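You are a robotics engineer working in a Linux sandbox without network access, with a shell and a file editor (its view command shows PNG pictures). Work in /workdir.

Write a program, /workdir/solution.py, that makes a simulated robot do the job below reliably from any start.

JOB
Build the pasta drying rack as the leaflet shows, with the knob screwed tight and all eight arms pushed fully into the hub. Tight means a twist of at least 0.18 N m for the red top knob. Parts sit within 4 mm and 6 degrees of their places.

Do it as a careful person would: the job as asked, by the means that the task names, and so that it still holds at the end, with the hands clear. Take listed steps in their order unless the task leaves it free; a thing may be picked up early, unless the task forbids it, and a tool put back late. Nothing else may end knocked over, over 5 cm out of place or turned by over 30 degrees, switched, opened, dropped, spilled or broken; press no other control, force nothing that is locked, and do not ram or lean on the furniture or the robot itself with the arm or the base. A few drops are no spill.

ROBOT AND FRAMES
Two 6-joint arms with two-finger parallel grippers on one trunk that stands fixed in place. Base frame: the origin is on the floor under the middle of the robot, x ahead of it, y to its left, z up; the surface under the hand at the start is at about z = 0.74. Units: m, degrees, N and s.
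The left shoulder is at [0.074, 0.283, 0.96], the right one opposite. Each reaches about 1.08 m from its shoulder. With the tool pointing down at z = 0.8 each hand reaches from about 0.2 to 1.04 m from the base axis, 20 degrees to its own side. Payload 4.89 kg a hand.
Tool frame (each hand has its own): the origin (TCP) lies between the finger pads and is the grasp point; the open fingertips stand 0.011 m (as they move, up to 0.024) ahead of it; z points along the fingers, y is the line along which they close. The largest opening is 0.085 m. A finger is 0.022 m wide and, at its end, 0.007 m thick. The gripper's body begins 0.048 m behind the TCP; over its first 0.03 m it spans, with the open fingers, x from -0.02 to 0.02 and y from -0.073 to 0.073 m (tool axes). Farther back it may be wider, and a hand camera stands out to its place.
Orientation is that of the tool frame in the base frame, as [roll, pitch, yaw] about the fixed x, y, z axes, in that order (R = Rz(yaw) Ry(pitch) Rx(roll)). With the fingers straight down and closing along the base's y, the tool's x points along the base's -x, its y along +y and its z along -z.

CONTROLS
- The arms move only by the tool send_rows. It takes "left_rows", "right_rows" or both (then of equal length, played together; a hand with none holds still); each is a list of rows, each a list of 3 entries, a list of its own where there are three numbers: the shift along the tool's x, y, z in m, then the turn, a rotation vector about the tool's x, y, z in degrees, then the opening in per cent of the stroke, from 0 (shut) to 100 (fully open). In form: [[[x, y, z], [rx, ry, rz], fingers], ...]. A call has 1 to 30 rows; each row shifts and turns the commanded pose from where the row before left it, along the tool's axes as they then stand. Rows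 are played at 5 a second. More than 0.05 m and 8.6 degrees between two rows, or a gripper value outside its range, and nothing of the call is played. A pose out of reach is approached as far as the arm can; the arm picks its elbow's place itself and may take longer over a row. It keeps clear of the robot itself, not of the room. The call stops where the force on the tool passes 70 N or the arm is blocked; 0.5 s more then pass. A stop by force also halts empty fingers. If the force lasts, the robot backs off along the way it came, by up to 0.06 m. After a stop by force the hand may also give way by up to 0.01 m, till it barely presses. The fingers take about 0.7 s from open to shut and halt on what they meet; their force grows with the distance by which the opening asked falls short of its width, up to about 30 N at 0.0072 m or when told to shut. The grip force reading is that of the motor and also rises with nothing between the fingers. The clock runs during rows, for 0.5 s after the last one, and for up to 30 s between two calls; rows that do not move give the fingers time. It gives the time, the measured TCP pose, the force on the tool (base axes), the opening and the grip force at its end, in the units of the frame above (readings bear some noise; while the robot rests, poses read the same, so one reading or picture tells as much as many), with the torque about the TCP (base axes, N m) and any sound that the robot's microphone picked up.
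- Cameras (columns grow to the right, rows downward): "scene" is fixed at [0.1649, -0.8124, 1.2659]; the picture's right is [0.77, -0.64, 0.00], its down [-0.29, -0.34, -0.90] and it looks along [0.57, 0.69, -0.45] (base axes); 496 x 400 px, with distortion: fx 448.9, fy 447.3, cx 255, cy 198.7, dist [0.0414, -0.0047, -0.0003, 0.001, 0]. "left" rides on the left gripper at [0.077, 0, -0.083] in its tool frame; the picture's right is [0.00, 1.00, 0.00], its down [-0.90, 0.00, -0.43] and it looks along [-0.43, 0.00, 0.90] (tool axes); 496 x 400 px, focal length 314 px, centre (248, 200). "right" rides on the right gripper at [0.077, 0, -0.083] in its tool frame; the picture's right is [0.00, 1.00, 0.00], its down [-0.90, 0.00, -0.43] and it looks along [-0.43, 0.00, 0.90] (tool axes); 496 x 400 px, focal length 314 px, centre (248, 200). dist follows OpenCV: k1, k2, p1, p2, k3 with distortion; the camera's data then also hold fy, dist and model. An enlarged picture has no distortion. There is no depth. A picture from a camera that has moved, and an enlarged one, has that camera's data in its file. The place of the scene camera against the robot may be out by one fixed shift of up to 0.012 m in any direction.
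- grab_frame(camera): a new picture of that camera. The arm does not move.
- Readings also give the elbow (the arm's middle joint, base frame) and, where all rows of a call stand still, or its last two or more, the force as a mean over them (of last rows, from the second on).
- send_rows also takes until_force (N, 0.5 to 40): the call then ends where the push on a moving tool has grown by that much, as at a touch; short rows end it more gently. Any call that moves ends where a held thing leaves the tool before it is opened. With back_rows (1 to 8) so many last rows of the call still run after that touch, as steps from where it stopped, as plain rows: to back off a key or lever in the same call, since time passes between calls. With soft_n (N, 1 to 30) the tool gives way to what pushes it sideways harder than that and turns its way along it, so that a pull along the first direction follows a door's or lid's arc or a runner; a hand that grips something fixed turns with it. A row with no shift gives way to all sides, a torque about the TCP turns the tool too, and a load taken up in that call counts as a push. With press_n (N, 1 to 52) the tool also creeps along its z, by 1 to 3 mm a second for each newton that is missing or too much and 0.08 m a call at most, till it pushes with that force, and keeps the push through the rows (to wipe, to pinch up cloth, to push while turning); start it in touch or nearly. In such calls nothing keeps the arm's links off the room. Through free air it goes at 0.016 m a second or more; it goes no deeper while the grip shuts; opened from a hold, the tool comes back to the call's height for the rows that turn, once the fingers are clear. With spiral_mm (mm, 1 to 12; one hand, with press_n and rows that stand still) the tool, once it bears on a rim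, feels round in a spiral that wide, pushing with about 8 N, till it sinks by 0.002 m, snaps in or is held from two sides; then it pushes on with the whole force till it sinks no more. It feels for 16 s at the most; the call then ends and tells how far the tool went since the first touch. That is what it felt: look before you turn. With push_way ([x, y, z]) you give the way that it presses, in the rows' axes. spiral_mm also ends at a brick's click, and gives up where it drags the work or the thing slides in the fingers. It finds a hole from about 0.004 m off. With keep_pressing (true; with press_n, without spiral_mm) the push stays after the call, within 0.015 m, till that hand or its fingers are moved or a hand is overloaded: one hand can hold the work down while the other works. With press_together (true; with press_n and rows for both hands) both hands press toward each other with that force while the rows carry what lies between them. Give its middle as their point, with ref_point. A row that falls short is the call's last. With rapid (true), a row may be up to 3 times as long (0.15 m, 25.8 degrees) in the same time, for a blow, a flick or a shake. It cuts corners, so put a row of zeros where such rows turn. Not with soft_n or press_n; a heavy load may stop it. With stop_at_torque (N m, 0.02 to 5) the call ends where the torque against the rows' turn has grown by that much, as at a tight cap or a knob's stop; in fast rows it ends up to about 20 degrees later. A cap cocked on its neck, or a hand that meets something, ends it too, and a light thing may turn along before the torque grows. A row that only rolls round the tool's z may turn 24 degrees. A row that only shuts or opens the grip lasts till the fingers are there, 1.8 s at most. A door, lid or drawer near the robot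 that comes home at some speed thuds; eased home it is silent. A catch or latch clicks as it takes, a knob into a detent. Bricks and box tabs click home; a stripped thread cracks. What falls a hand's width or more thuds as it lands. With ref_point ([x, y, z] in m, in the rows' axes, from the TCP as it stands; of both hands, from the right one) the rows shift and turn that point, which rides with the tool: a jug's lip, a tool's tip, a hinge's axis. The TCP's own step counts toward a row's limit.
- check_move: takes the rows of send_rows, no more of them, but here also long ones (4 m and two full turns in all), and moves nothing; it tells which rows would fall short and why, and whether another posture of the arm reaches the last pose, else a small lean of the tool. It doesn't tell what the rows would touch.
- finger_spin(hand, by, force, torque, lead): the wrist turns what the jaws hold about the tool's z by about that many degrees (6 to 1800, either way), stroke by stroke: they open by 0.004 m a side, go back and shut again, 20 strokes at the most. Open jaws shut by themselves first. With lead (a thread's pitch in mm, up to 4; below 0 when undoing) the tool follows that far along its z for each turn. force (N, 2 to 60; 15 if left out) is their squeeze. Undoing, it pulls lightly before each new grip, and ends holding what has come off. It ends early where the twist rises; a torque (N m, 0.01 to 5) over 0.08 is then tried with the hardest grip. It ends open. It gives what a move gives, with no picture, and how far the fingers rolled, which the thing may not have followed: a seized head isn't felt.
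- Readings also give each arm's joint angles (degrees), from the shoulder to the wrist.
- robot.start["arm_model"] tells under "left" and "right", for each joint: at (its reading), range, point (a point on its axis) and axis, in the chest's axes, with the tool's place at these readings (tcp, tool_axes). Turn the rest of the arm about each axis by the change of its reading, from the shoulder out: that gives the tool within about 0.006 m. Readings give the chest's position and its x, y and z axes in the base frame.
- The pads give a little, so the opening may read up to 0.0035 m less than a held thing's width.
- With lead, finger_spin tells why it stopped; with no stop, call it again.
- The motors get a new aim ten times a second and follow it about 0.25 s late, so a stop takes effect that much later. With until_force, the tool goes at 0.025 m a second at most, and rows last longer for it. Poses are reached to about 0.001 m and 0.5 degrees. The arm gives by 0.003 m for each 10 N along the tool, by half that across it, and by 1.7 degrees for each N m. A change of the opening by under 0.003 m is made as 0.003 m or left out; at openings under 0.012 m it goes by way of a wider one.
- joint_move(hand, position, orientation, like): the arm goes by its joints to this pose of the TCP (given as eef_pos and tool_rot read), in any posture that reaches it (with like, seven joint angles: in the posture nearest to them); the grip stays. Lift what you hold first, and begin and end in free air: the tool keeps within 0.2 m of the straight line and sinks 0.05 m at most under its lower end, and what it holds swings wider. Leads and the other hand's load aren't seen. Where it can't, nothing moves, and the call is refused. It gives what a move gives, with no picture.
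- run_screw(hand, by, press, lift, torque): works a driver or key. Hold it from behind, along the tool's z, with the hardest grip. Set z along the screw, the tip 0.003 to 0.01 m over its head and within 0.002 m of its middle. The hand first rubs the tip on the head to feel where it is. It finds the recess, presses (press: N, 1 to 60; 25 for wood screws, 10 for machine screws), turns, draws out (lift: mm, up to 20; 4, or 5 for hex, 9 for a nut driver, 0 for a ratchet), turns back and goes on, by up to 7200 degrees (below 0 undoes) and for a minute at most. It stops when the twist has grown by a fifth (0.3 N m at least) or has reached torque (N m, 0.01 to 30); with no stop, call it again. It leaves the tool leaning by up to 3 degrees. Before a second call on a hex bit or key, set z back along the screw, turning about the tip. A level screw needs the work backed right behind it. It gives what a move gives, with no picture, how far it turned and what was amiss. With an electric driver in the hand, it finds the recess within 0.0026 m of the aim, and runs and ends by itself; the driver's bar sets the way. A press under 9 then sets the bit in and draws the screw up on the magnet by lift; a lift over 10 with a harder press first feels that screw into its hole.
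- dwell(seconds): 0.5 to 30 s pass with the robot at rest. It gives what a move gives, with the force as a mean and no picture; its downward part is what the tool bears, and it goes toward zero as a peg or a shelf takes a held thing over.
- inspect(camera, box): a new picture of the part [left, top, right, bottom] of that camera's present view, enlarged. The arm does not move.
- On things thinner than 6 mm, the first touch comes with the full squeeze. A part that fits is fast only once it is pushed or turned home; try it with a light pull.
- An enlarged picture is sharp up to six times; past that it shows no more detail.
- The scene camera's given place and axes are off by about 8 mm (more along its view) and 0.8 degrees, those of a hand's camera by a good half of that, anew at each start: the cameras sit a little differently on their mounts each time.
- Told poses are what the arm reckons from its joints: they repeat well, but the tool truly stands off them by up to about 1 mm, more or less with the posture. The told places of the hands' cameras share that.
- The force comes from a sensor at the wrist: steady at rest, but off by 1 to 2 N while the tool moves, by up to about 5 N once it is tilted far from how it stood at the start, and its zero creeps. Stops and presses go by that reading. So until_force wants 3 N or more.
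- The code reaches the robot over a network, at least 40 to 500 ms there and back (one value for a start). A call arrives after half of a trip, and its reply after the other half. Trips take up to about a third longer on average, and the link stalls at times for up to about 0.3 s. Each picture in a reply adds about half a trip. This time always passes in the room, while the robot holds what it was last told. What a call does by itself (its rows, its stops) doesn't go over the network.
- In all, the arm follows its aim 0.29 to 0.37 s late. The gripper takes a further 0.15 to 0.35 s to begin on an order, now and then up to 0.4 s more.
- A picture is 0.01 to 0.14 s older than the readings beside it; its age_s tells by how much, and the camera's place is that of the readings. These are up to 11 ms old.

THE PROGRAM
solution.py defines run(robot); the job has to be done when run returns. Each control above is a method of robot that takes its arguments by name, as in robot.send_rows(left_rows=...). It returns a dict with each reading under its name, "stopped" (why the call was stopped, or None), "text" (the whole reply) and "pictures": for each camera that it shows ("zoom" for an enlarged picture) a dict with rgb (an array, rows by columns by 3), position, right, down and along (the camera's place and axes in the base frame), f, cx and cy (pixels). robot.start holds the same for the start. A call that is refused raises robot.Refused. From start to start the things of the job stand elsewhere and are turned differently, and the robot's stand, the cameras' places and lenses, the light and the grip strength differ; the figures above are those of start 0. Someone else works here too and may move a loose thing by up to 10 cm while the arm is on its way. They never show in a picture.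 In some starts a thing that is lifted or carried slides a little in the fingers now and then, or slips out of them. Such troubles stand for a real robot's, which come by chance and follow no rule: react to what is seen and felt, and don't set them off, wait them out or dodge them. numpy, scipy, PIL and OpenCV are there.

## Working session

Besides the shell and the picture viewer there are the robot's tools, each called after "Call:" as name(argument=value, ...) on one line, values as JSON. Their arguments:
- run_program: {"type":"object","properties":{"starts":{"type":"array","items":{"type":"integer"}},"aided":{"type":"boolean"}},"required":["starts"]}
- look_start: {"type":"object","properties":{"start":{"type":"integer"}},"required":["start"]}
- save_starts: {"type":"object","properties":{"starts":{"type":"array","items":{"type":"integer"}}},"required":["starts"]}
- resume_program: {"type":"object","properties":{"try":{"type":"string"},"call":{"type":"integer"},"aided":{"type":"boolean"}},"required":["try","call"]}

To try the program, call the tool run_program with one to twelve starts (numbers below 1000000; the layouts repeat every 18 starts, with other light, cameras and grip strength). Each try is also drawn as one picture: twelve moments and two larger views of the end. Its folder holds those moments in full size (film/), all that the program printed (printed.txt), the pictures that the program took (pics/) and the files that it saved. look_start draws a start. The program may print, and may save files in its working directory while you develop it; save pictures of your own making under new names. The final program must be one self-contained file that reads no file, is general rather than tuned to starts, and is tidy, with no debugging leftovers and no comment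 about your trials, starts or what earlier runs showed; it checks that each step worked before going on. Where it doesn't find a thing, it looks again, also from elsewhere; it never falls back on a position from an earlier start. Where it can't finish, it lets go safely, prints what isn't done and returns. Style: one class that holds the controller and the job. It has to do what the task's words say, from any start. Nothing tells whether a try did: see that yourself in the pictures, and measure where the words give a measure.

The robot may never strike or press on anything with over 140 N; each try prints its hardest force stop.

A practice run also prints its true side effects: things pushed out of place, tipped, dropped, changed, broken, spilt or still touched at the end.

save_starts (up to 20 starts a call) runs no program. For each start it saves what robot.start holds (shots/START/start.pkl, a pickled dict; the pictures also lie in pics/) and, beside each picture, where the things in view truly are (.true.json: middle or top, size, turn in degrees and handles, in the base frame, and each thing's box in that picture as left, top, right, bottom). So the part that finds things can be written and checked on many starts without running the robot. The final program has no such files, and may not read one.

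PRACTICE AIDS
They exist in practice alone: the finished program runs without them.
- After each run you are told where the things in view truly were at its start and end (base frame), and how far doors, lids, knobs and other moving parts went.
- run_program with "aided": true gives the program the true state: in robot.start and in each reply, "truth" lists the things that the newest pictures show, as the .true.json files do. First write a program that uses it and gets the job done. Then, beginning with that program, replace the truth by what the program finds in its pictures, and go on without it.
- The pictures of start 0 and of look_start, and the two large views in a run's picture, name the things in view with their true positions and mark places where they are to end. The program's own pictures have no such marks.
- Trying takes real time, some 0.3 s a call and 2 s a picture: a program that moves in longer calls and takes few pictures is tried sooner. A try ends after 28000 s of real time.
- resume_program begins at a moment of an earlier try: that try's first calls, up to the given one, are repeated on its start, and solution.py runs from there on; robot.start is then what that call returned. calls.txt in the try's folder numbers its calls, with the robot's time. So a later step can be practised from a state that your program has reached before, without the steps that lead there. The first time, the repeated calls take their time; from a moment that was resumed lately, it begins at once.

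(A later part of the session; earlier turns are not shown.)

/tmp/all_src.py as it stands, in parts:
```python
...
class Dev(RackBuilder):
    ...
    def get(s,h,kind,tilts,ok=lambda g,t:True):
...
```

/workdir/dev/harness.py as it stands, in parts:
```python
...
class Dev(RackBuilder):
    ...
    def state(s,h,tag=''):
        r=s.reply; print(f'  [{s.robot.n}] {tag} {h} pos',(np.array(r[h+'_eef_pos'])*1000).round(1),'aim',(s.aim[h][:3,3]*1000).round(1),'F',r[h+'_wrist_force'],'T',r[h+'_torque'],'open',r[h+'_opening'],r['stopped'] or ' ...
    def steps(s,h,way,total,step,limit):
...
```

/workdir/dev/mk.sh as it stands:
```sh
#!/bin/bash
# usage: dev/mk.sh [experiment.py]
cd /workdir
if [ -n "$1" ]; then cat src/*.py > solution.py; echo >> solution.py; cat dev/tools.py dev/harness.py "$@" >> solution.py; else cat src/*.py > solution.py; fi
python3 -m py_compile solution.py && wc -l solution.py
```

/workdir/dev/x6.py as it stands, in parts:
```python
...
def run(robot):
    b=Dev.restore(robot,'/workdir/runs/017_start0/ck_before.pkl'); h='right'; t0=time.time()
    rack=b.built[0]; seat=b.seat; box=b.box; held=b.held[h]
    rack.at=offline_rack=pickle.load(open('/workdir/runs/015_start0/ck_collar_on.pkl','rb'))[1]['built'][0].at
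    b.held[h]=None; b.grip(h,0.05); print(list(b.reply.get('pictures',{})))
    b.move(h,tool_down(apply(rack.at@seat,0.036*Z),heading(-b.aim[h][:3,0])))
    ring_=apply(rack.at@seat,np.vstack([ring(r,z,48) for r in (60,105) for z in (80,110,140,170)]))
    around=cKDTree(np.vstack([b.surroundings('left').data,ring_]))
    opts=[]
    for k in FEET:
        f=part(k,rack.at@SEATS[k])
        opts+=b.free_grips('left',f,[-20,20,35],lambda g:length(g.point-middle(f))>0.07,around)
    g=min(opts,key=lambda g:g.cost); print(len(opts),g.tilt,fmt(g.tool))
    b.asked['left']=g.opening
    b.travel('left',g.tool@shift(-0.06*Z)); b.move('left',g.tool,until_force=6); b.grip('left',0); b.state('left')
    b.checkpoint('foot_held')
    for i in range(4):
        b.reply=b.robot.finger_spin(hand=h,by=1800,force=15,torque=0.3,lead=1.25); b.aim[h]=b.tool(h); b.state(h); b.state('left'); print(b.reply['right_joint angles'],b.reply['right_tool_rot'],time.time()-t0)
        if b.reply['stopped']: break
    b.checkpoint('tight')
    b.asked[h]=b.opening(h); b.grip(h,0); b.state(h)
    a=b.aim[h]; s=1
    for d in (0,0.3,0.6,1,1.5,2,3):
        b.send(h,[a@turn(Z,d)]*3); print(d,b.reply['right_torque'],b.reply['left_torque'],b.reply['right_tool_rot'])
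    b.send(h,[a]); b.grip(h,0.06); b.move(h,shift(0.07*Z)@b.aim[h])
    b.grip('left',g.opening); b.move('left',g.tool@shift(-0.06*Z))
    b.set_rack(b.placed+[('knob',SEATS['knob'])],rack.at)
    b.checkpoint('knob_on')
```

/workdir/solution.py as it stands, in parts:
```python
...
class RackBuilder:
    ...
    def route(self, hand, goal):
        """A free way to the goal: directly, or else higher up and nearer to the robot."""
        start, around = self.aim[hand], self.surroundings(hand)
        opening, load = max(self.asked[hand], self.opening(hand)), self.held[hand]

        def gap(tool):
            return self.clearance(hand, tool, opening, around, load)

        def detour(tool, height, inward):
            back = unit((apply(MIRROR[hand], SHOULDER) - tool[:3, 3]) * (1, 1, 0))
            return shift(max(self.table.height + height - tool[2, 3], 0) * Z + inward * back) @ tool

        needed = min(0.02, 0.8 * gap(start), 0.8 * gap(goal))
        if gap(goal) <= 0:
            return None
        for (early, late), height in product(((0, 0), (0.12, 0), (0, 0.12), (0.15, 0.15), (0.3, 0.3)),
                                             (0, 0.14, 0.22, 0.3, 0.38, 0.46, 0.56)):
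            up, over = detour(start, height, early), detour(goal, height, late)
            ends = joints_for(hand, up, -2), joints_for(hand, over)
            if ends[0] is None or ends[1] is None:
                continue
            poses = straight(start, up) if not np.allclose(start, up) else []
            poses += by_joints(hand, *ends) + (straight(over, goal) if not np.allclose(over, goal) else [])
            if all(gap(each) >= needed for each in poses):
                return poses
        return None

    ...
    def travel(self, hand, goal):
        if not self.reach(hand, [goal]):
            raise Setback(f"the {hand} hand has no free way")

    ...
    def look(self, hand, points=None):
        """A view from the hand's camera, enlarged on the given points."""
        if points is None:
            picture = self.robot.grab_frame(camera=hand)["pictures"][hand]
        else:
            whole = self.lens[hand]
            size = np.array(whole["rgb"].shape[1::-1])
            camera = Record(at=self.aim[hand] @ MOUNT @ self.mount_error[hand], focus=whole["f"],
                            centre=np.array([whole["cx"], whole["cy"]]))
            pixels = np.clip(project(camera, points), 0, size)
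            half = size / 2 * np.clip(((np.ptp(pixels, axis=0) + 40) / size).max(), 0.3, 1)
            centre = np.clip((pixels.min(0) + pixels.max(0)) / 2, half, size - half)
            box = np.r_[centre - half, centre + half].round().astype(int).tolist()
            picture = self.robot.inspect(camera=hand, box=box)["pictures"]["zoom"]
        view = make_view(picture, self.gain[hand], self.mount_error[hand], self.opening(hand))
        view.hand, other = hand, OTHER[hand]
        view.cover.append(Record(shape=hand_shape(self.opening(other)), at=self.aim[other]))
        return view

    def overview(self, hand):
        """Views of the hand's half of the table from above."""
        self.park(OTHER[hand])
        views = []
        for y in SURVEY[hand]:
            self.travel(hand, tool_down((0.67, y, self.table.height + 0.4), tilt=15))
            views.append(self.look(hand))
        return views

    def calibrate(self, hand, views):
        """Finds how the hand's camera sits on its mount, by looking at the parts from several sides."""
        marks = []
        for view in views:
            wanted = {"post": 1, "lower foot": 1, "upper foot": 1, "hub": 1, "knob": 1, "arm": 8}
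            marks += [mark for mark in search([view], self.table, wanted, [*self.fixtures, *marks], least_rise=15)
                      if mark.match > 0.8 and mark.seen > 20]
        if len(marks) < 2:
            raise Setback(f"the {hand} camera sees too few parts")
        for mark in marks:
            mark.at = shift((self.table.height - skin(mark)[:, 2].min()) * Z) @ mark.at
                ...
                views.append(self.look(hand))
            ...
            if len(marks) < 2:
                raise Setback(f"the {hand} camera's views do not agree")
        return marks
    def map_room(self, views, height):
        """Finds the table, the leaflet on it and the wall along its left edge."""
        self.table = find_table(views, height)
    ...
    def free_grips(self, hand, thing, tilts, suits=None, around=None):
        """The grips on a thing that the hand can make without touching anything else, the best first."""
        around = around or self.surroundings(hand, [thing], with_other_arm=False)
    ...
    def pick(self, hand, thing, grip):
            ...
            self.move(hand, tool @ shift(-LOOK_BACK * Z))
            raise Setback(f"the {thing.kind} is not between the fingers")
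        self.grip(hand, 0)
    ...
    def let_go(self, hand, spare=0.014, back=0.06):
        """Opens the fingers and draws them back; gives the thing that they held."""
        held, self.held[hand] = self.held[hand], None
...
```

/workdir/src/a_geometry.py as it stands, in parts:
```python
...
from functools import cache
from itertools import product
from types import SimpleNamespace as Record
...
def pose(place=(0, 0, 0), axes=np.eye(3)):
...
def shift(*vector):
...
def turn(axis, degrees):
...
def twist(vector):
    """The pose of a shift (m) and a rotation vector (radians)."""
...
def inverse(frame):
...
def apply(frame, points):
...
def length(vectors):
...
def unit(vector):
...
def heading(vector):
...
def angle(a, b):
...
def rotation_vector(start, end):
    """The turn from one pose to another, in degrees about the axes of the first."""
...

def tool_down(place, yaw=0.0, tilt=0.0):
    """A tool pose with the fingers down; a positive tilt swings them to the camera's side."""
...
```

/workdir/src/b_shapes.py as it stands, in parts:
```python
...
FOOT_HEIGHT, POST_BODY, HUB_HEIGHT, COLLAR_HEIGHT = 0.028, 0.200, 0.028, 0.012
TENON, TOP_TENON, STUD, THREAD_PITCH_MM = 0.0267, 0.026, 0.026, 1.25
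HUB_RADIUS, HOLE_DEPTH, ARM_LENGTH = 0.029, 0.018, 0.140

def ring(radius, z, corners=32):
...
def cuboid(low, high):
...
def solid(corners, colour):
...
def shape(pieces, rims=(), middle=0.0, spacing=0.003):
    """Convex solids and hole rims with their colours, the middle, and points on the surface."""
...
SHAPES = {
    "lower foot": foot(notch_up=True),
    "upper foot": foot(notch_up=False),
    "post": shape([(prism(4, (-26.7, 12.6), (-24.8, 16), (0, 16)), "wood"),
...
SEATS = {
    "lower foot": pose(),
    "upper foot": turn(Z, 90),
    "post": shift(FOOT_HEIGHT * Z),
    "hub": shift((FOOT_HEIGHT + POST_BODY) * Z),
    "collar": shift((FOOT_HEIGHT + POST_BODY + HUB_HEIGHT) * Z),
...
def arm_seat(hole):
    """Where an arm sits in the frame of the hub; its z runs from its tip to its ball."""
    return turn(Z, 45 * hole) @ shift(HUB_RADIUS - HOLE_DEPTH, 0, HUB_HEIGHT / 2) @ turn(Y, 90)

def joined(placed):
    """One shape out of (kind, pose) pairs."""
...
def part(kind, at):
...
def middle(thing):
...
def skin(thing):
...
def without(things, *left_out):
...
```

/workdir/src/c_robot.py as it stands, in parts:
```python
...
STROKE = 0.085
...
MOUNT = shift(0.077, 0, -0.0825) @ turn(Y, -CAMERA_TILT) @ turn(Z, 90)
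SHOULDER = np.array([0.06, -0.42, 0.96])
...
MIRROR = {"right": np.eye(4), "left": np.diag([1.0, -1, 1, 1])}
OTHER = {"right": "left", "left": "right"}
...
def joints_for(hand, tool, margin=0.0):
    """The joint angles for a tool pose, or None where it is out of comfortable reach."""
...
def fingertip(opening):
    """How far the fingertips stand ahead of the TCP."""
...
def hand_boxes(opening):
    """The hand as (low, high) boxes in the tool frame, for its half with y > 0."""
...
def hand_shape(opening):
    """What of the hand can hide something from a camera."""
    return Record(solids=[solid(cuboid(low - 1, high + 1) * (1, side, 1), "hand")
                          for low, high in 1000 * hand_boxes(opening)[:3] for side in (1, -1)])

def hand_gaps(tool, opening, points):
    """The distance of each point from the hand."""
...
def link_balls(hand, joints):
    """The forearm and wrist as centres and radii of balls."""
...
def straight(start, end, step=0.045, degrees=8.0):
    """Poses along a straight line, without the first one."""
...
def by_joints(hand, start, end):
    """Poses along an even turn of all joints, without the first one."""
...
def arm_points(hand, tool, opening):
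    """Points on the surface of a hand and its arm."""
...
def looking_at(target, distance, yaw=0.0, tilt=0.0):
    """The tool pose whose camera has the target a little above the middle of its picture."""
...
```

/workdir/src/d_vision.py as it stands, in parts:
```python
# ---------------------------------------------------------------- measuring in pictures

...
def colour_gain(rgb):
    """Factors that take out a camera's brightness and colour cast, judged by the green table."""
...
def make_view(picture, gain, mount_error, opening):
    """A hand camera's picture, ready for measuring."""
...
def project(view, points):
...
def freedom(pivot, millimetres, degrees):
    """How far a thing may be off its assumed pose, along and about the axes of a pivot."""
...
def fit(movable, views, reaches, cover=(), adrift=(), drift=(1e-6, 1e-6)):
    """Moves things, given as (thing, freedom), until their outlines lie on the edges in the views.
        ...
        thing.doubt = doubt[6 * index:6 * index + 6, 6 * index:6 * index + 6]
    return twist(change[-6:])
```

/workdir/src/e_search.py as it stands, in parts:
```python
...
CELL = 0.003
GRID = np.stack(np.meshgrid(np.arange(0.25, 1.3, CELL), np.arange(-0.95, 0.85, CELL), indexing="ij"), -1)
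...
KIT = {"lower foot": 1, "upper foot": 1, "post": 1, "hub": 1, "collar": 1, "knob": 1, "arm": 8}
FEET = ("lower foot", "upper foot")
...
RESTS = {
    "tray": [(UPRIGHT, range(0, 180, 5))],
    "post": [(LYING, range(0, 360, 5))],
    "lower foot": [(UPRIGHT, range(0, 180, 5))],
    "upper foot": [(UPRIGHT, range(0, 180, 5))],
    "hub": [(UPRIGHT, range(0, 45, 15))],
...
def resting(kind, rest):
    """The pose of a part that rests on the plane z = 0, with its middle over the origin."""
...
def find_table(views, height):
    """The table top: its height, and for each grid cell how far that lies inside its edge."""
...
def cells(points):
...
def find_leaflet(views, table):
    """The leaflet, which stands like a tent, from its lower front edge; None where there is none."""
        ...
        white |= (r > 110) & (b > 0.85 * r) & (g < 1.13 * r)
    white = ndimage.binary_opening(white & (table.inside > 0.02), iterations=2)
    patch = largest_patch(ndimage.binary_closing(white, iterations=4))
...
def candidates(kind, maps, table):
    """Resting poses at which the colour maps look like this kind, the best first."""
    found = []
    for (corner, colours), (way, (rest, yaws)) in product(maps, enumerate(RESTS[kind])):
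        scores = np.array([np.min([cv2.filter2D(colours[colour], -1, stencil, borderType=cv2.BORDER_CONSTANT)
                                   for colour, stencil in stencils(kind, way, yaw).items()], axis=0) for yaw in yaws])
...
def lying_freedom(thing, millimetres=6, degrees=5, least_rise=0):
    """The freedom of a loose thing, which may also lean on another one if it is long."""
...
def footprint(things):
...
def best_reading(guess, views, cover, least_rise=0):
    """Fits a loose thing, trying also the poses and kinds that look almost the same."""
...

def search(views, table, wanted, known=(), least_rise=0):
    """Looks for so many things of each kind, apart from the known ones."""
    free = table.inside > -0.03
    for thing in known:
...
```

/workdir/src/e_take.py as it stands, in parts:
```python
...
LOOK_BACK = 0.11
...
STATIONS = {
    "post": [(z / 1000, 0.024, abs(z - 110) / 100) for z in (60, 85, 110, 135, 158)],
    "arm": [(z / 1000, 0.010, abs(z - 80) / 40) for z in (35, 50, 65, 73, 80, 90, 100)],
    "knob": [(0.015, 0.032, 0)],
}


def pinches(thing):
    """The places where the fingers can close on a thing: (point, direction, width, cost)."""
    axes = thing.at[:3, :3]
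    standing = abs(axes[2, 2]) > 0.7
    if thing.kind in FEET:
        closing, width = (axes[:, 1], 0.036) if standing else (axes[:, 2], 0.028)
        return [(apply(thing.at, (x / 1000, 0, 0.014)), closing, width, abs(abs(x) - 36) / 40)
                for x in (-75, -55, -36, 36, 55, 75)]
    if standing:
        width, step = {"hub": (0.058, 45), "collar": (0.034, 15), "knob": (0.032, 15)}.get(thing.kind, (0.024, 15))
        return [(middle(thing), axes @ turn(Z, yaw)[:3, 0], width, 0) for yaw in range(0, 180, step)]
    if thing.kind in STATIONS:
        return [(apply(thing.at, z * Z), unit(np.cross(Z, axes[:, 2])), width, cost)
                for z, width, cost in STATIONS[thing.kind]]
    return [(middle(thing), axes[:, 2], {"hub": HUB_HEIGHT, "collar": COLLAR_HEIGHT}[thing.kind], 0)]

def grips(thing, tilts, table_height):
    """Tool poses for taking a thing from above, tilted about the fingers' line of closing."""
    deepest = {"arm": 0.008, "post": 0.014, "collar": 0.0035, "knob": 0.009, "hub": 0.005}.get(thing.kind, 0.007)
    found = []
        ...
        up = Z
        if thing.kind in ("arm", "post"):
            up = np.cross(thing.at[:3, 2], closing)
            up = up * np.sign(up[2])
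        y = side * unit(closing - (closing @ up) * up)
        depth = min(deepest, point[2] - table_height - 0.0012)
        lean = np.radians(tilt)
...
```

View /workdir/m.png

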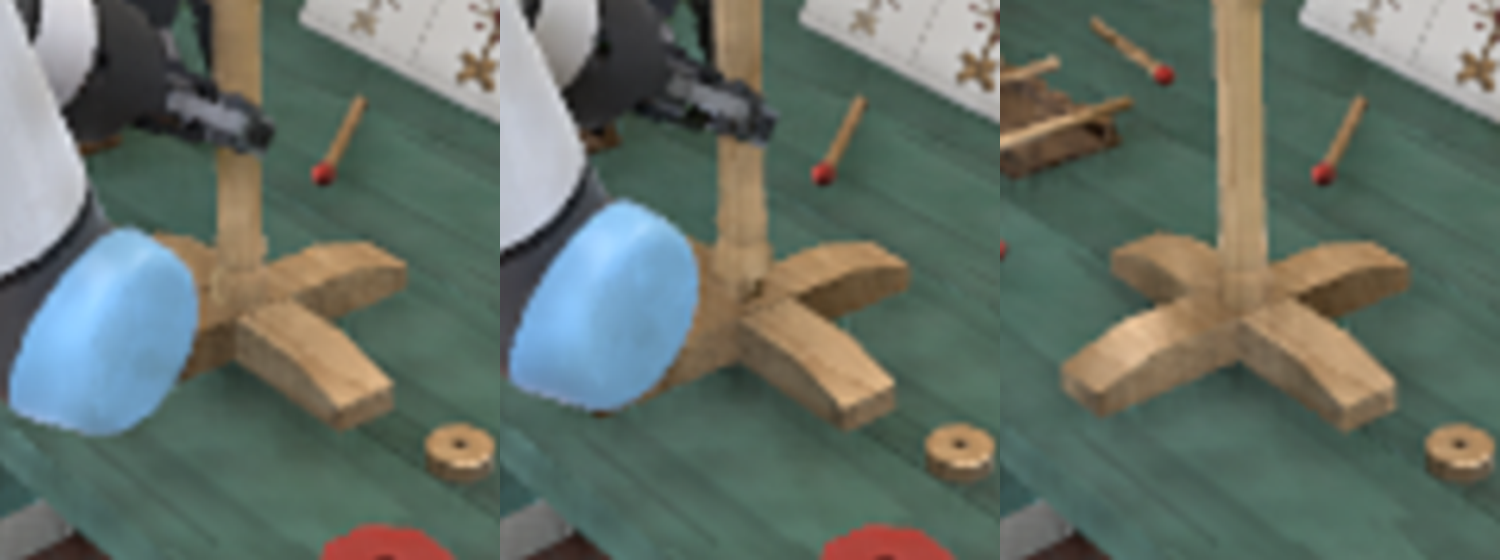

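```bash
cd /workdir && cp -r src src_old && python3 - <<'EOF'
def sub(p,*pairs):
    s=open(p).read()
    for a,b in pairs:
        assert s.count(a)==1,(p,a,s.count(a))
        s=s.replace(a,b)
    open(p,'w').write(s)
sub('src/b_shapes.py',
('''TENON, TOP_TENON, STUD, THREAD_PITCH_MM = 0.0267, 0.026, 0.026, 1.25
HUB_RADIUS, HOLE_DEPTH, ARM_LENGTH = 0.029, 0.018, 0.140''','''THREAD_LENGTH, THREAD_PITCH_MM = 0.0073, 1.25
HUB_RADIUS, HOLE_DEPTH, ARM_LENGTH = 0.029, 0.016, 0.140'''),
('''    """Where an arm sits in the frame of the hub; its z runs from its tip to its ball."""
    return turn(Z, 45 * hole) @ shift(HUB_RADIUS - HOLE_DEPTH, 0, HUB_HEIGHT / 2) @ turn(Y, 90)''',
'''    """Where an arm sits in the frame of the lower foot; its z runs from its tip to its ball."""
    return SEATS["hub"] @ turn(Z, 45 * hole) @ shift(HUB_RADIUS - HOLE_DEPTH, 0, HUB_HEIGHT / 2) @ turn(Y, 90)'''))
sub('src/a_geometry.py',
('''def tool_down(''','''def swing(start, end):
    """The least turn that takes one direction to another."""
    return turn(unit(np.cross(start, end)), angle(start, end))


def about(centre, motion):
    return shift(centre) @ motion @ shift(-np.asarray(centre))


def tool_down('''))
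sub('src/c_robot.py',
('''    return Record(solids=[solid(cuboid(low - 1, high + 1) * (1, side, 1), "hand")
                          for low, high in 1000 * hand_boxes(opening)[:3] for side in (1, -1)])''',
'''    return Record(solids=[solid(cuboid((low[0] - 1, 500 * opening, low[2] - 1), high + 1) * (1, side, 1), "hand")
                          for low, high in 1000 * hand_boxes(opening)[:3] for side in (1, -1)])


def hand_heights(tool, opening):
    """The lowest point of each of the hand's boxes."""
    boxes, up = hand_boxes(opening), tool[2, :3]
    return tool[2, 3] + (boxes[..., ::2] * up[::2]).min(1).sum(1) - boxes[:, 1, 1] * abs(up[1])'''))
sub('src/d_vision.py',
('''    return twist(change[-6:])

''','''    return twist(change[-6:])


def locate(movable, views, cover=(), adrift=()):
    """Fits things that should be near their assumed poses; where they match badly, also from farther off."""
    things = [thing for thing, _ in movable]
    guesses, results = [(each, each.at) for each in (*things, *adrift)], []
    for reaches in ((0.005, 0.003), (0.016, 0.011, 0.007, 0.005, 0.003)):
        for each, at in guesses:
            each.at = at
        fit(movable, views, (*reaches, 0.0015, 0.0008, 0.0004), cover, adrift, drift=(1.2, 0.1))
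        results.append([dict(vars(thing)) for thing in things])
        if all(thing.match > 0.75 for thing in things):
            break
    for thing, best in zip(things, max(results, key=lambda result: sum(each["match"] for each in result))):
        vars(thing).update(best)

'''))
sub('src/e_take.py',
('''    "knob": [(0.015, 0.032, 0)],
''','''    "hub": [(0.014, 0.058, 0)],
    "collar": [(0.006, 0.034, 0)],
    "knob": [(0.015, 0.032, 0)],
'''),
('''abs(z - 110) / 100) for z in (60, 85, 110, 135, 158)]''','''abs(z - 85) / 60) for z in (60, 85, 110, 135, 158)]'''),
('''        closing, width = (axes[:, 1], 0.036) if standing else (axes[:, 2], 0.028)
        return [(apply(thing.at, (x / 1000, 0, 0.014)), closing, width, abs(abs(x) - 36) / 40)''',
'''        return [(apply(thing.at, (x / 1000, 0, 0.014)), axes[:, 1], 0.036, abs(abs(x) - 36) / 40)'''),
('''        width, step = {"hub": (0.058, 45), "collar": (0.034, 15), "knob": (0.032, 15)}.get(thing.kind, (0.024, 15))
        return [(middle(thing), axes @ turn(Z, yaw)[:3, 0], width, 0) for yaw in range(0, 180, step)]
    if thing.kind in STATIONS:
        return [(apply(thing.at, z * Z), unit(np.cross(Z, axes[:, 2])), width, cost)
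                for z, width, cost in STATIONS[thing.kind]]
    return [(middle(thing), axes[:, 2], {"hub": HUB_HEIGHT, "collar": COLLAR_HEIGHT}[thing.kind], 0)]''',
'''        z, width, _ = (0.198, 0.034, 0) if thing.kind == "post" else STATIONS[thing.kind][0]
        return [(apply(thing.at, z * Z), axes @ turn(Z, yaw)[:3, 0], width, 0)
                for yaw in range(0, 180, 45 if thing.kind == "hub" else 15)]
    return [(apply(thing.at, z * Z), unit(np.cross(Z, axes[:, 2])), width, cost)
            for z, width, cost in STATIONS[thing.kind]]'''),
('''    axes = thing.at[:3, :3]
    standing = abs(axes[2, 2]) > 0.7
''','''    axes = thing.at[:3, :3]
'''),
('''    if standing:
''','''    if upright(thing):
'''),
('''def pinches(thing):''','''def upright(thing):
    return abs(thing.at[2, 2]) > 0.7


def pinches(thing):'''),
('''        if thing.kind in ("arm", "post"):
            up = np.cross''','''        if not upright(thing):
            up = np.cross'''),
('''"post": 0.014,''','''"post": 0.012,'''),
('''table_height - 0.0012)''','''table_height - 0.001)'''),
)
s=open('src/e_take.py').read().rstrip('\n')+'''


def fit_for_work(thing, grip):
    """Whether a part can go from this grip straight to its seat."""
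    toward_camera = thing.at[:3, 2] @ grip.tool[:3, 0]
    station = apply(inverse(thing.at), grip.point)[2]
    if thing.kind == "arm":
        return toward_camera > 0 and 0.07 < station < 0.095
    if thing.kind == "post" and not upright(thing):
        return toward_camera < 0 and station < 0.12
    return thing.at[2, 2] > 0.7


def laid_down(thing, grip):
    """The pose over the origin in which a held part is put down; one that has toppled gets a quarter turn."""
    at = pose(axes=thing.at[:3, :3])
    if thing.kind in ("hub", "collar", "knob") and at[2, 2] < 0.7:
        at = turn(grip.tool[:3, 1], -90 * np.sign(grip.tilt)) @ at
    axis = at[:3, 2]
    level = unit(axis * (1, 1, 0)) + (0.023 * Z if thing.kind == "arm" else 0)
    return resting(thing.kind, swing(axis, np.sign(axis[2]) * Z if abs(axis[2]) > 0.7 else level) @ at)


def lies_on(upper, lower):
    """Whether one thing lies on another."""
    above, below = skin(upper), skin(lower)
    if above[:, 2].max() < below[:, 2].max() - 0.012 or length(middle(upper) - middle(lower)) > 0.3:
        return False
    over = cKDTree(below[:, :2]).query(above[:, :2], distance_upper_bound=0.002)[0] < 1
    under = cKDTree(above[:, :2]).query(below[:, :2], distance_upper_bound=0.002)[0] < 1
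    return over.sum() > 5 and above[over, 2].mean() > below[under, 2].mean() + 0.004


def room_around(things):
    """For each grid cell, how far it is from the nearest of the things."""
    return ndimage.distance_transform_edt(~footprint(things)) * CELL


def free_spots(thing, flat, room, height):
    """Poses where a part can lie, given its pose over the origin: roomy and near ones first."""
    places = GRID[::6, ::6][(room[::6, ::6] > 0.02) & (GRID[::6, ::6, 0] < 0.9)]
    found = []
    for yaw in range(-180, 180, 20):
        at = turn(Z, yaw) @ flat
        gaps = room[cells(places[:, None] + apply(at, thing.shape.skin[::25])[:, :2])].min(1)
        costs = 0.06 * length(places - middle(thing)[:2]) - np.minimum(gaps, 0.04) + abs(yaw) / 40000
        costs[gaps < 0.012] = np.inf
        while np.isfinite(costs).any():
            best = costs.argmin()
            found.append((costs[best], shift(*places[best], height) @ at))
            costs[length(places - places[best]) < 0.06] = np.inf
    return [at for _, at in sorted(found, key=lambda each: each[0])]


'''
open('src/e_take.py','w').write(s)
EOF
cat > src/f_controller.py <<'EOF'
# ---------------------------------------------------------------- the controller and the job

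TABLE_HEIGHT, SITE_RADIUS = 0.74, 0.128
SIDE = {"left": 1, "right": -1}
PARKED = {"left": tool_down((0.42, 0.36, 1.10)), "right": tool_down((0.42, -0.46, 1.10))}
SURVEY = {"left": (0.38, 0.09), "right": (-0.48, -0.19)}
FACING = 90.0  # the heading of the hub's hole that takes the next arm
HOLD_TILT, ARM_TILT, POST_TILT = -22, -12, 32
KNOB_TWIST, PROOF_TWIST = 0.28, 0.23
PATIENCE = 6  # setbacks in a row before giving up

# For each part of the stack: the part that it is lined up with, the height over its place at which it meets
# the rack, the turn after which it looks the same, and the tilt of the hand that watches.
STACK = {
    "upper foot": Record(onto="lower foot", entry=0.028, symmetry=180, watch=-30),
    "post": Record(onto="upper foot", entry=0.027, symmetry=90, watch=-30),
    "hub": Record(onto="post", entry=0.052, symmetry=90, watch=-55),
    "collar": Record(onto="hub", entry=0.024, symmetry=15, watch=-55),
    "knob": Record(onto="hub", entry=0.005, symmetry=15, watch=-55),
}

Setback = RuntimeError  # raised where a step does not go as planned


class RackBuilder:
    """The right hand stacks the parts while the left one watches; then it holds the hub for the arms."""

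    def __init__(self, robot):
        self.robot, self.reply = robot, robot.start
        self.aim = {hand: self.tool(hand) for hand in SIDE}
        self.asked = dict.fromkeys(SIDE, STROKE)
        self.held = dict.fromkeys(SIDE)
        self.bracing = dict.fromkeys(SIDE, False)
        self.lens = robot.start["pictures"]
        self.gain = {hand: colour_gain(self.lens[hand]["rgb"]) for hand in SIDE}
        self.mount_error = dict.fromkeys(SIDE, pose())
        self.table = Record(height=TABLE_HEIGHT, inside=None)
        self.wall = np.zeros((0, 3))
        self.fixtures, self.loose, self.built = [], [], []
        self.rack, self.pivot = None, None
        self.tight, self.setbacks = False, 0

    # ------------------------------------------------------------ moving

    def tool(self, hand):
        axes = Rotation.from_euler("xyz", self.reply[hand + "_tool_rot"], degrees=True).as_matrix()
        return pose(self.reply[hand + "_eef_pos"], axes)

    def opening(self, hand):
        return self.reply[hand + "_opening"]

    def send(self, hand, poses, **options):
        """Plays the poses as rows; says whether the force or torque asked for has stopped them."""
        for first in range(0, len(poses), 30):
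            rows, last = [], self.aim[hand]
            for each in poses[first:first + 30]:
                rows.append([apply(inverse(last), each[:3, 3]).tolist(), rotation_vector(last, each).tolist(),
                             100 * self.asked[hand] / STROKE])
                last = each
            self.reply = self.robot.send_rows(**{hand + "_rows": rows}, **options)
            tool, stopped = self.tool(hand), self.reply["stopped"]
            short = length(tool[:3, 3] - last[:3, 3]) > 0.004 or length(rotation_vector(tool, last)) > 3
            self.aim[hand] = tool if stopped or short or "press_n" in options else last
            if stopped and (not options or "left the tool" in stopped):
                raise Setback(stopped)
            if stopped:
                return True
        return False

    def move(self, hand, goal, step=0.045, **options):
        return self.send(hand, straight(self.aim[hand], goal, step), **options)

    def grip(self, hand, opening):
        self.asked[hand] = min(opening, STROKE)
        self.send(hand, [self.aim[hand]])

    def things(self):
        return [*self.fixtures, *self.loose, *self.built]

    def obstacles(self, things, *more):
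        return cKDTree(np.vstack([self.wall, *map(skin, things), *more]))

    def arm_and_load(self, hand, tool):
        load = [apply(tool, skin(self.held[hand]))] if self.held[hand] else []
        return np.vstack([arm_points(hand, tool, self.opening(hand)), *load])

    def clearance(self, hand, tool, opening, around, load=None):
        """The least gap between the arm, with its load, and the obstacles; below zero where it can't be."""
        joints = joints_for(hand, tool, -2)
        heights = hand_heights(tool, opening) - self.table.height
        if joints is None or heights[0] < -0.001:
            return -1.0
        centres, radii = link_balls(hand, joints)
        gaps = [(around.query(centres, distance_upper_bound=0.12)[0] - radii).min(),
                (centres[:, 2] - radii).min() - self.table.height, heights[2:].min()]
        near = around.query_ball_point(apply(tool, (0.01, 0, -0.065)), 0.14)
        if near:
            gaps.append(hand_gaps(tool, opening, around.data[near]).min())
        if load:
            points = apply(tool, skin(load)[::11])
            gaps += [around.query(points, distance_upper_bound=0.06)[0].min() - 0.003,
                     points[:, 2].min() - self.table.height]
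        return min(gaps)

    def route(self, hand, goal, around):
        """A free way to the goal: directly, or else higher up and nearer to the robot."""
        start, opening = self.aim[hand], max(self.asked[hand], self.opening(hand))

        def gap(tool):
            return self.clearance(hand, tool, opening, around, self.held[hand])

        def free(tool, growth):
            return gap(tool) >= min(0.02, *(room - 0.002 + growth * length(tool[:3, 3] - end[:3, 3])
                                            for end, room in ends))

        def detour(tool, height, inward):
            back = unit((apply(MIRROR[hand], SHOULDER) - tool[:3, 3]) * (1, 1, 0))
            return shift(max(self.table.height + height - tool[2, 3], 0) * Z + inward * back) @ tool

        ends = [(start, max(gap(start), -0.005)), (goal, gap(goal))]
        if ends[1][1] < 0.003:
            return None
        for growth, (early, late), height in product((0.2, 0.03), ((0, 0), (0.12, 0), (0, 0.12), (0.15, 0.15), (0.3, 0.3)),
                                                     (0, 0.14, 0.22, 0.3, 0.38, 0.46, 0.56)):
            up, over = detour(start, height, early), detour(goal, height, late)
            joints = joints_for(hand, up, -2), joints_for(hand, over)
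            if joints[0] is None or joints[1] is None:
                continue
            poses = straight(start, up) if not np.allclose(start, up) else []
            poses += by_joints(hand, *joints) + (straight(over, goal) if not np.allclose(over, goal) else [])
            if all(free(each, growth) for each in poses):
                return poses
        return None

    def reach(self, hand, goals, *reserved):
        """Goes to the first of the goals that has a free way and gives its number, or None."""
        other = OTHER[hand]
        around = self.obstacles(self.things(), self.arm_and_load(other, self.aim[other]), *reserved)
        for number, goal in enumerate(goals):
            poses = self.route(hand, goal, around)
            if poses:
                self.send(hand, [*poses, goal])
                return number
        return None

    def travel(self, hand, goals, *reserved):
        number = self.reach(hand, goals, *reserved)
        if number is None:
            raise Setback(f"the {hand} hand has no free way")
        if length(self.aim[hand][:3, 3] - goals[number][:3, 3]) > 0.012:
            raise Setback(f"the {hand} hand fell short of its goal")
        return number

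    def release(self, hand):
        """Lets go of the rack, if the hand is bracing it."""
        if self.bracing[hand]:
            self.bracing[hand] = False
            self.grip(hand, self.opening(hand) + 0.02)
            self.move(hand, self.aim[hand] @ shift(-0.07 * Z))

    def park(self, hand):
        self.release(hand)
        if not np.allclose(self.aim[hand], PARKED[hand], atol=0.01):
            self.travel(hand, [PARKED[hand]])

    # ------------------------------------------------------------ looking

    def look(self, hand, points=None):
        """A view from the hand's camera, enlarged on the given points."""
        if points is None:
            picture = self.robot.grab_frame(camera=hand)["pictures"][hand]
        else:
            whole = self.lens[hand]
            size = np.array(whole["rgb"].shape[1::-1])
            camera = Record(at=self.aim[hand] @ MOUNT @ self.mount_error[hand], focus=whole["f"],
                            centre=np.array([whole["cx"], whole["cy"]]))
            pixels = np.clip(project(camera, points), 0, size)
            half = size / 2 * np.clip(((np.ptp(pixels, axis=0) + 40) / size).max(), 0.3, 1)
            centre = np.clip((pixels.min(0) + pixels.max(0)) / 2, half, size - half)
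            box = np.r_[centre - half, centre + half].round().astype(int).tolist()
            picture = self.robot.inspect(camera=hand, box=box)["pictures"]["zoom"]
        view = make_view(picture, self.gain[hand], self.mount_error[hand], self.opening(hand))
        view.hand, other = hand, OTHER[hand]
        view.cover.append(Record(shape=hand_shape(self.opening(other)), at=self.aim[other]))
        return view

    def watch(self, hand, spot, distance, tilt, yaws, zoom=None, reserved=()):
        """Views of a place from about these headings, as far as the hand can get there."""
        self.asked[hand], views = STROKE, []
        for yaw in yaws:
            goals = [looking_at(spot, distance + farther, yaw + aside, tilt + steeper)
                     for farther, steeper, aside in product((0, 0.06), (0, 15, 30), (0, -15, 15, -30))]
            if self.reach(hand, goals, *reserved) is not None:
                views.append(self.look(hand, zoom))
        return views

    def overview(self, hand):
        """Views of the hand's half of the table from above."""
        self.park(OTHER[hand])
        self.asked[hand], views = STROKE, []
        for y in SURVEY[hand]:
            place = np.array([0.67 - 0.02 * (self.setbacks % 3), y, self.table.height + 0.4])
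            self.travel(hand, [tool_down(place + offset, tilt=15) for offset in (0, 0.04 * Z, -0.06 * Y, 0.06 * Y)])
            views.append(self.look(hand))
        return views

    def calibrate(self, hand, views):
        """Finds how the hand's camera sits on its mount, by looking at the parts from several sides."""
        marks = []
        for view in views:
            wanted = {"post": 1, "lower foot": 1, "upper foot": 1, "hub": 1, "knob": 1, "arm": 8}
            marks += [mark for mark in search([view], self.table, wanted, [*self.fixtures, *marks], least_rise=15)
                      if mark.match > 0.8 and mark.seen > 20]
        if len(marks) < 2:
            raise Setback(f"the {hand} camera sees too few parts")
        for mark in marks:
            mark.at = shift((self.table.height - skin(mark)[:, 2].min()) * Z) @ mark.at
        places = np.array([middle(mark) for mark in marks])
        crowding = np.exp(-(length(places[:, None] - places) / 0.15) ** 2).sum(1)
        target = places[(crowding - 12 * length(places[:, :2] - (0.66, 0.2 * SIDE[hand]))).argmax()]
        for distance, yaw, tilt in ((0.26, 100, 40), (0.32, 0, -15), (0.2, 0, 15), (0.26, -100, 40)):
            if self.reach(hand, [looking_at(target, distance, yaw, tilt - less) for less in (0, 15, 30)]) is not None:
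                views.append(self.look(hand))
        for reaches in ((0.016, 0.012, 0.008, 0.005, 0.003), (0.003, 0.0015, 0.0008, 0.0005)):
            error = fit([(mark, lying_freedom(mark, 10, least_rise=2)) for mark in marks], views, reaches,
                        adrift=views, drift=(8, 0.86))
            self.mount_error[hand] = self.mount_error[hand] @ error
            marks = [mark for mark in marks if mark.match > 0.6]
            if len(marks) < 2:
                raise Setback(f"the {hand} camera's views do not agree")
        return marks

    def map_room(self, views, height):
        """Finds the table, the leaflet on it and the wall along its left edge."""
        self.table = find_table(views, height)
        edge = GRID[self.table.inside > 0][:, 1].max()
        self.wall = np.array([(x, edge, z) for x in np.arange(0.1, 1.3, 0.015) for z in np.arange(0.7, 1.5, 0.015)])
        leaflet = find_leaflet(views, self.table)
        self.fixtures = [leaflet] if leaflet else []

    def take_stock(self):
        """Calibrates both cameras, finds all that is on the table and chooses where the rack is to stand."""
        self.mount_error = dict.fromkeys(SIDE, pose())
        views, heights = [], []
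        for hand in SIDE:
            own = self.overview(hand)
            views += own
            self.map_room(views, self.table.height)
            heights += [skin(mark)[:, 2].min() for mark in self.calibrate(hand, own)]
        self.map_room(views, np.percentile(heights, 35))
        self.find_loose(views)
        self.choose_site()

    def missing(self):
        return {kind: count - sum(thing.kind == kind for thing in self.things()) for kind, count in KIT.items()}

    def find_loose(self, views):
        """Finds the tray, the block and the loose parts; looks from more places if any part is missing."""
        for again in (False, True):
            for hand in SIDE if again else ():
                self.park(OTHER[hand])
                for x, y, yaw in ((0.55, 0.4, 0), (0.88, 0.35, 30), (0.85, 0.05, -30), (0.6, 0.08, -60)):
                    spot = np.array([x, y * SIDE[hand] - 0.07, self.table.height])
                    views = views + self.watch(hand, spot, 0.33, 5, [yaw * SIDE[hand]])
            self.loose = []
            leaflet = [thing for thing in self.fixtures if thing.kind == "leaflet"]
            found = search(views, self.table, dict(self.missing(), tray=1, block=1), [*leaflet, *self.built])
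            self.loose = [thing for thing in found if thing.kind in KIT]
            fixtures = {thing.kind: thing for thing in (*self.fixtures, *found) if thing.kind not in KIT}
            self.fixtures = list(fixtures.values())
            self.note("stock", views[0], *found)
            if not any(self.missing().values()):
                break

    def confirm(self, hand, thing, close=False):
        """Measures a thing afresh from where the hand is; says whether it is still there."""
        view, cover = self.look(hand, skin(thing)), without(self.things(), thing)
        if close:
            seen = part(thing.kind, thing.at)
            fit([(seen, lying_freedom(seen, 2, 1))], [view], (0.003, 0.0015, 0.0006), cover)
        else:
            seen = best_reading(thing, [view], cover)
        self.note("confirm", view, seen)
        if seen.match < 0.55 or seen.seen < 20:
            return False
        thing.at = seen.at
        return True

    def note(self, *args):
        pass

    # ------------------------------------------------------------ picking up and putting down

    def free_grips(self, hand, thing, tilts, around, suits=None):
        """The grips on a thing that the hand can make without touching anything else, the best first."""
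        free = []
        for grip in grips(thing, tilts, self.table.height):
            if suits and not suits(thing, grip):
                continue
            ends = [joints_for(hand, grip.tool @ shift(-back * Z), 2) for back in (0, LOOK_BACK)]
            if ends[0] is None or ends[1] is None:
                continue
            for spare in (0.024, 0.016, 0.009):
                grip.hand, grip.opening = hand, min(grip.width + spare, STROKE)
                gaps = [self.clearance(hand, grip.tool @ shift(-back * Z), grip.opening, around)
                        for back in (0, 0.03, 0.07, LOOK_BACK)]
                if min(gaps) > (0.003 if spare > 0.01 else 0.001) and gaps[-1] > 0.008:
                    grip.cost += 60 * (0.024 - spare) + 100 * max(0.012 - min(gaps), 0) + abs(ends[0][5]) / 400
                    free.append(grip)
                    break
        return sorted(free, key=lambda grip: grip.cost)

    def take(self, thing, options):
        """Goes to a thing by one of these grips, looks at it from close by and shuts the fingers on it."""
        first = self.setbacks % len(options)
        for grip in options[first:] + options[:first]:
            hand = grip.hand
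            self.asked[hand] = grip.opening
            if self.reach(hand, [grip.tool @ shift(-LOOK_BACK * Z)]) is not None:
                break
        else:
            raise Setback(f"there is no free way to the {thing.kind}")
        stood = thing.at[2, 2]
        if not self.confirm(hand, thing) or abs(thing.at[2, 2] - stood) > 0.5:
            raise Setback(f"the {thing.kind} does not lie as it did")
        tool = min((each.tool for each in grips(thing, [grip.tilt], self.table.height)),
                   key=lambda each: length(each[:3, 3] - grip.tool[:3, 3]) + length(rotation_vector(each, grip.tool)) / 500)
        self.move(hand, tool @ shift(-0.04 * Z))
        self.move(hand, tool, until_force=6)
        if length(self.aim[hand][:3, 3] - tool[:3, 3]) > 0.004 or not self.confirm(hand, thing, close=True):
            self.move(hand, tool @ shift(-LOOK_BACK * Z))
            raise Setback(f"the {thing.kind} is not between the fingers")
        self.grip(hand, 0)
        self.loose, self.built = without(self.loose, thing), without(self.built, thing)
        self.held[hand] = Record(kind=thing.kind, shape=thing.shape, at=inverse(self.aim[hand]) @ thing.at,
                                 width=grip.width, origin=thing.at)
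        return grip

    def pick(self, thing, options):
        grip = self.take(thing, options)
        self.move(grip.hand, shift(0.055 * Z) @ self.aim[grip.hand], step=0.02)
        self.check_hold(grip.hand)
        return grip

    def holds(self, hand):
        return -0.005 < self.opening(hand) - self.held[hand].width < 0.004

    def check_hold(self, hand):
        if not self.holds(hand):
            raise Setback(f"the {self.held[hand].kind} is not in the fingers as it should be")

    def let_go(self, hand, spare=0.014, back=0.07):
        """Opens the fingers and draws them back; gives the thing that they held."""
        held, self.held[hand] = self.held[hand], None
        thing = part(held.kind, self.aim[hand] @ held.at)
        self.grip(hand, max(held.width, self.opening(hand)) + spare)
        self.move(hand, self.aim[hand] @ shift(-back * Z))
        return thing

    def put_down(self, hand, places):
        """Puts the held thing down at the first of these poses that it can get to."""
        tools = [at @ inverse(self.held[hand].at) for at in places]
        tool = tools[self.travel(hand, [shift(0.055 * Z) @ each for each in tools])]
        self.check_hold(hand)
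        self.move(hand, shift(0.025 * Z) @ tool)
        self.move(hand, shift(-0.0005 * Z) @ tool, step=0.003, until_force=4)
        self.loose.append(self.let_go(hand, spare=0.01))
        return self.loose[-1]

    # ------------------------------------------------------------ making room

    def choose_site(self):
        """Chooses a place for the rack that both hands reach and from which little has to be moved."""
        places = GRID[(abs(GRID - (0.69, -0.13)) < (0.1, 0.16)).all(-1)]
        index = cells(places)
        costs = 8 * length(places - (0.69, -0.13)) + 1000 * np.maximum(SITE_RADIUS - self.table.inside[index], 0)
        for thing in self.things():
            room = room_around([thing])[index]
            if thing.kind not in KIT:
                costs += 1000 * np.maximum((0.19 if thing.kind == "leaflet" else SITE_RADIUS + 0.01) - room, 0)
            elif thing.kind != "lower foot":
                costs += room < SITE_RADIUS + 0.005
        self.rack = shift(*places[costs.argmin()], self.table.height)

    def room_for_rack(self, kind):
        """Points on what the rack, and the hand on it, will take up by the time that a part is fetched."""
        if kind in (*FEET, "post"):
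            return np.zeros((0, 3))
        rings = [(radius, 28) for radius in range(10, 115, 10)] + [(30, z) for z in range(28, 305, 8)]
        rings += [(radius, z) for radius in range(35, 160, 10) for z in (234, 250)] if kind == "arm" else []
        points = self.rack[:3, 3] + np.vstack([ring(radius, z, 64) for radius, z in rings])
        if kind == "arm":
            points = np.vstack([points, arm_points("right", self.hub_grip(self.rack, 0), STROKE)])
        return points

    def working_grips(self, thing, things):
        """The grips from which a part can go to its seat, with these things and the rack in the way."""
        hand = "left" if thing.kind == "arm" else "right"
        tilt = {"arm": ARM_TILT, "post": POST_TILT}.get(thing.kind, 0)
        around = self.obstacles(without(things, thing), self.room_for_rack(thing.kind))
        return self.free_grips(hand, thing, [tilt], around, fit_for_work)

    def burden(self, thing):
        return [other for other in without(self.loose, thing) if lies_on(other, thing)]

    def better_places(self, thing, grip, around):
        """A few poses to which this grip can bring a part, and at which it is ready for its turn."""
        others = without(self.things(), thing)
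        flat, held = laid_down(thing, grip), inverse(thing.at) @ grip.tool
        if flat[2, 2] < -0.7:
            return []
        room = np.minimum.reduce([room_around(others), self.table.inside - 0.04,
                                  length(GRID - self.rack[:2, 3]) - SITE_RADIUS - 0.01])
        toppled = thing.kind not in ("arm", "post") and flat[2, 2] < 0.7
        found, tested = [], 0
        for at in free_spots(thing, flat, room, self.table.height):
            tools = [at @ held, at @ held @ shift(-0.07 * Z), shift(0.055 * Z) @ at @ held]
            if any(joints_for(grip.hand, tool, 4) is None for tool in tools):
                continue
            if all(self.clearance(grip.hand, tool, grip.width + 0.012, around) > 0.008 for tool in tools):
                ready = self.working_grips(part(thing.kind, at), others)
                if toppled or (ready and ready[0].cost < 1.6):
                    found.append(at)
                tested += 1
            if len(found) == 3 or tested > (12 if found else 150):
                break
        return found

    def put_aside(self, thing, tried=()):
        """Moves a part to a better place, or first another one that hinders that."""
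        hinderers = self.burden(thing)
        if not hinderers:
            around = self.obstacles(without(self.things(), thing))
            options = [grip for hand in SIDE for grip in self.free_grips(hand, thing, (0, -20, 20, -33, 35, 57), around)]
            options.sort(key=lambda grip: grip.cost)
            kinds = {(grip.hand, grip.tilt, grip.tool[:3, 0] @ thing.at[:3, 2] > 0): grip for grip in options[::-1]}
            options = sorted(kinds.values(), key=lambda grip: grip.cost)
            for grip in options[self.setbacks:] + options[:self.setbacks]:
                places = self.better_places(thing, grip, around)
                if places:
                    self.release(grip.hand)
                    self.park(OTHER[grip.hand])
                    before = thing.at
                    self.pick(thing, [grip])
                    moved = inverse(before) @ thing.at
                    self.put_down(grip.hand, [at @ pose(axes=moved[:3, :3]) @ swing(moved[2, :3], Z) for at in places])
                    return
            own = cKDTree(skin(thing))
            gaps = [(own.query(skin(other))[0].min(), other) for other in without(self.loose, thing)]
            hinderers = [other for gap, other in sorted(gaps, key=lambda each: each[0]) if gap < 0.06]
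        hinderers = without(hinderers, *tried)
        if not hinderers or len(tried) > 3:
            raise Setback(f"the {thing.kind} can't be moved to a better place")
        self.put_aside(hinderers[0], (*tried, thing))

    def clear_site(self):
        """Moves away what lies where the rack turns, and what could not be taken later on."""
        def awkward(thing):
            on_site = length(skin(thing)[:, :2] - self.rack[:2, 3]).min() < SITE_RADIUS
            return on_site and thing.kind != "lower foot" or not self.working_grips(thing, self.fixtures)

        for _ in range(2 * len(self.loose)):
            thing = next(filter(awkward, self.loose), None)
            if not thing:
                return
            self.put_aside(thing)

    def choose(self, kind):
        """A loose part of this kind and the grips for it; what hinders is moved first."""
        for _ in range(5):
            things = sorted((thing for thing in self.loose if thing.kind == kind),
                            key=lambda thing: length(middle(thing) - self.rack[:3, 3]))
            if not things:
                raise Setback(f"no {kind} is to be seen")
            for thing in things:
                options = [] if self.burden(thing) else self.working_grips(thing, self.things())
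                if options:
                    return thing, options
            self.put_aside(things[0])
        raise Setback(f"no {kind} can be taken")

EOF
cat > src/g_job.py <<'EOF'
    # ------------------------------------------------------------ keeping track of the rack

    def fitted(self, kind):
        return [thing for thing in self.built if thing.kind == kind]

    def add(self, kind, seat, hole=None):
        """Enters a part as being on the rack; it counts as home once it has been seen there."""
        thing = part(kind, self.rack @ seat)
        thing.seat, thing.offset, thing.hole, thing.home = seat, pose(), hole, False
        self.built.append(thing)
        return thing

    def place_rack(self, at):
        self.rack = shift(at[:3, 3]) @ turn(Z, heading(at[:3, 0]))
        for thing in self.built:
            thing.at = self.rack @ thing.seat @ thing.offset

    def measure(self, base, views, other=None, slack=None, hand="right"):
        """Measures the rack by one of its parts, and another part in the same views; says whether they were seen."""
        pivot = shift(middle(base))
        movable = [(base, freedom(pivot, (3, 3, 1), (0.05, 0.05, 2)))] + ([(other, slack)] if other else [])
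        locate(movable, views, without(self.things(), base, other), [view for view in views if view.hand != hand])
        for view in views:
            self.note("measure", view, *[thing for thing, _ in movable])
        found, seen = other.at if other else None, all(thing.match > 0.45 and thing.seen > 20 for thing, _ in movable)
        self.place_rack(base.at @ inverse(base.seat @ base.offset) if seen else self.rack)
        if other:
            other.at = found
        return seen

    def judge(self, thing):
        """Takes over the measured pose of a part on the rack, and tells from it whether the part is home."""
        thing.offset = inverse(self.rack @ thing.seat) @ thing.at
        along = apply(thing.offset, thing.shape.middle)[2] - thing.shape.middle[2]
        thing.home = along < 0.0025 and angle(thing.offset[:3, 2], Z) < 4
        self.note("judge", None, thing, along)
        if thing.home:
            thing.at, thing.offset = self.rack @ thing.seat, pose()

    def play(self, thing):
        """The freedom of a part that is on the rack, but may not be home."""
        return freedom(thing.at, (1.5, 1.5, 4), (1.5, 1.5, 0.01 if thing.kind in ("arm", "collar", "knob") else 1.5))

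    def find_rack(self, views):
        """Finds the rack afresh: where it stood, or else wherever a foot is to be seen."""
        body = joined([(thing.kind, thing.seat) for thing in self.built if thing.home])
        readings = []
        for at in chain([self.rack], foot_places(views, self.table)):
            readings.append(Record(kind="rack", shape=body, at=at))
            locate([(readings[-1], freedom(at, (6, 6, 1), (0.05, 0.05, 4)))], views, self.fixtures)
            if readings[0].match > 0.6:
                break
        best = max(readings, key=lambda each: each.match)
        self.note("rack", views[-1], best)
        if best.match < 0.4:
            raise Setback("the rack is not to be seen")
        self.place_rack(best.at)

    def find_on_rack(self, views):
        """Looks whether a part that is not known to be home has stayed on the rack."""
        self.built = [thing for thing in self.built if thing.home]
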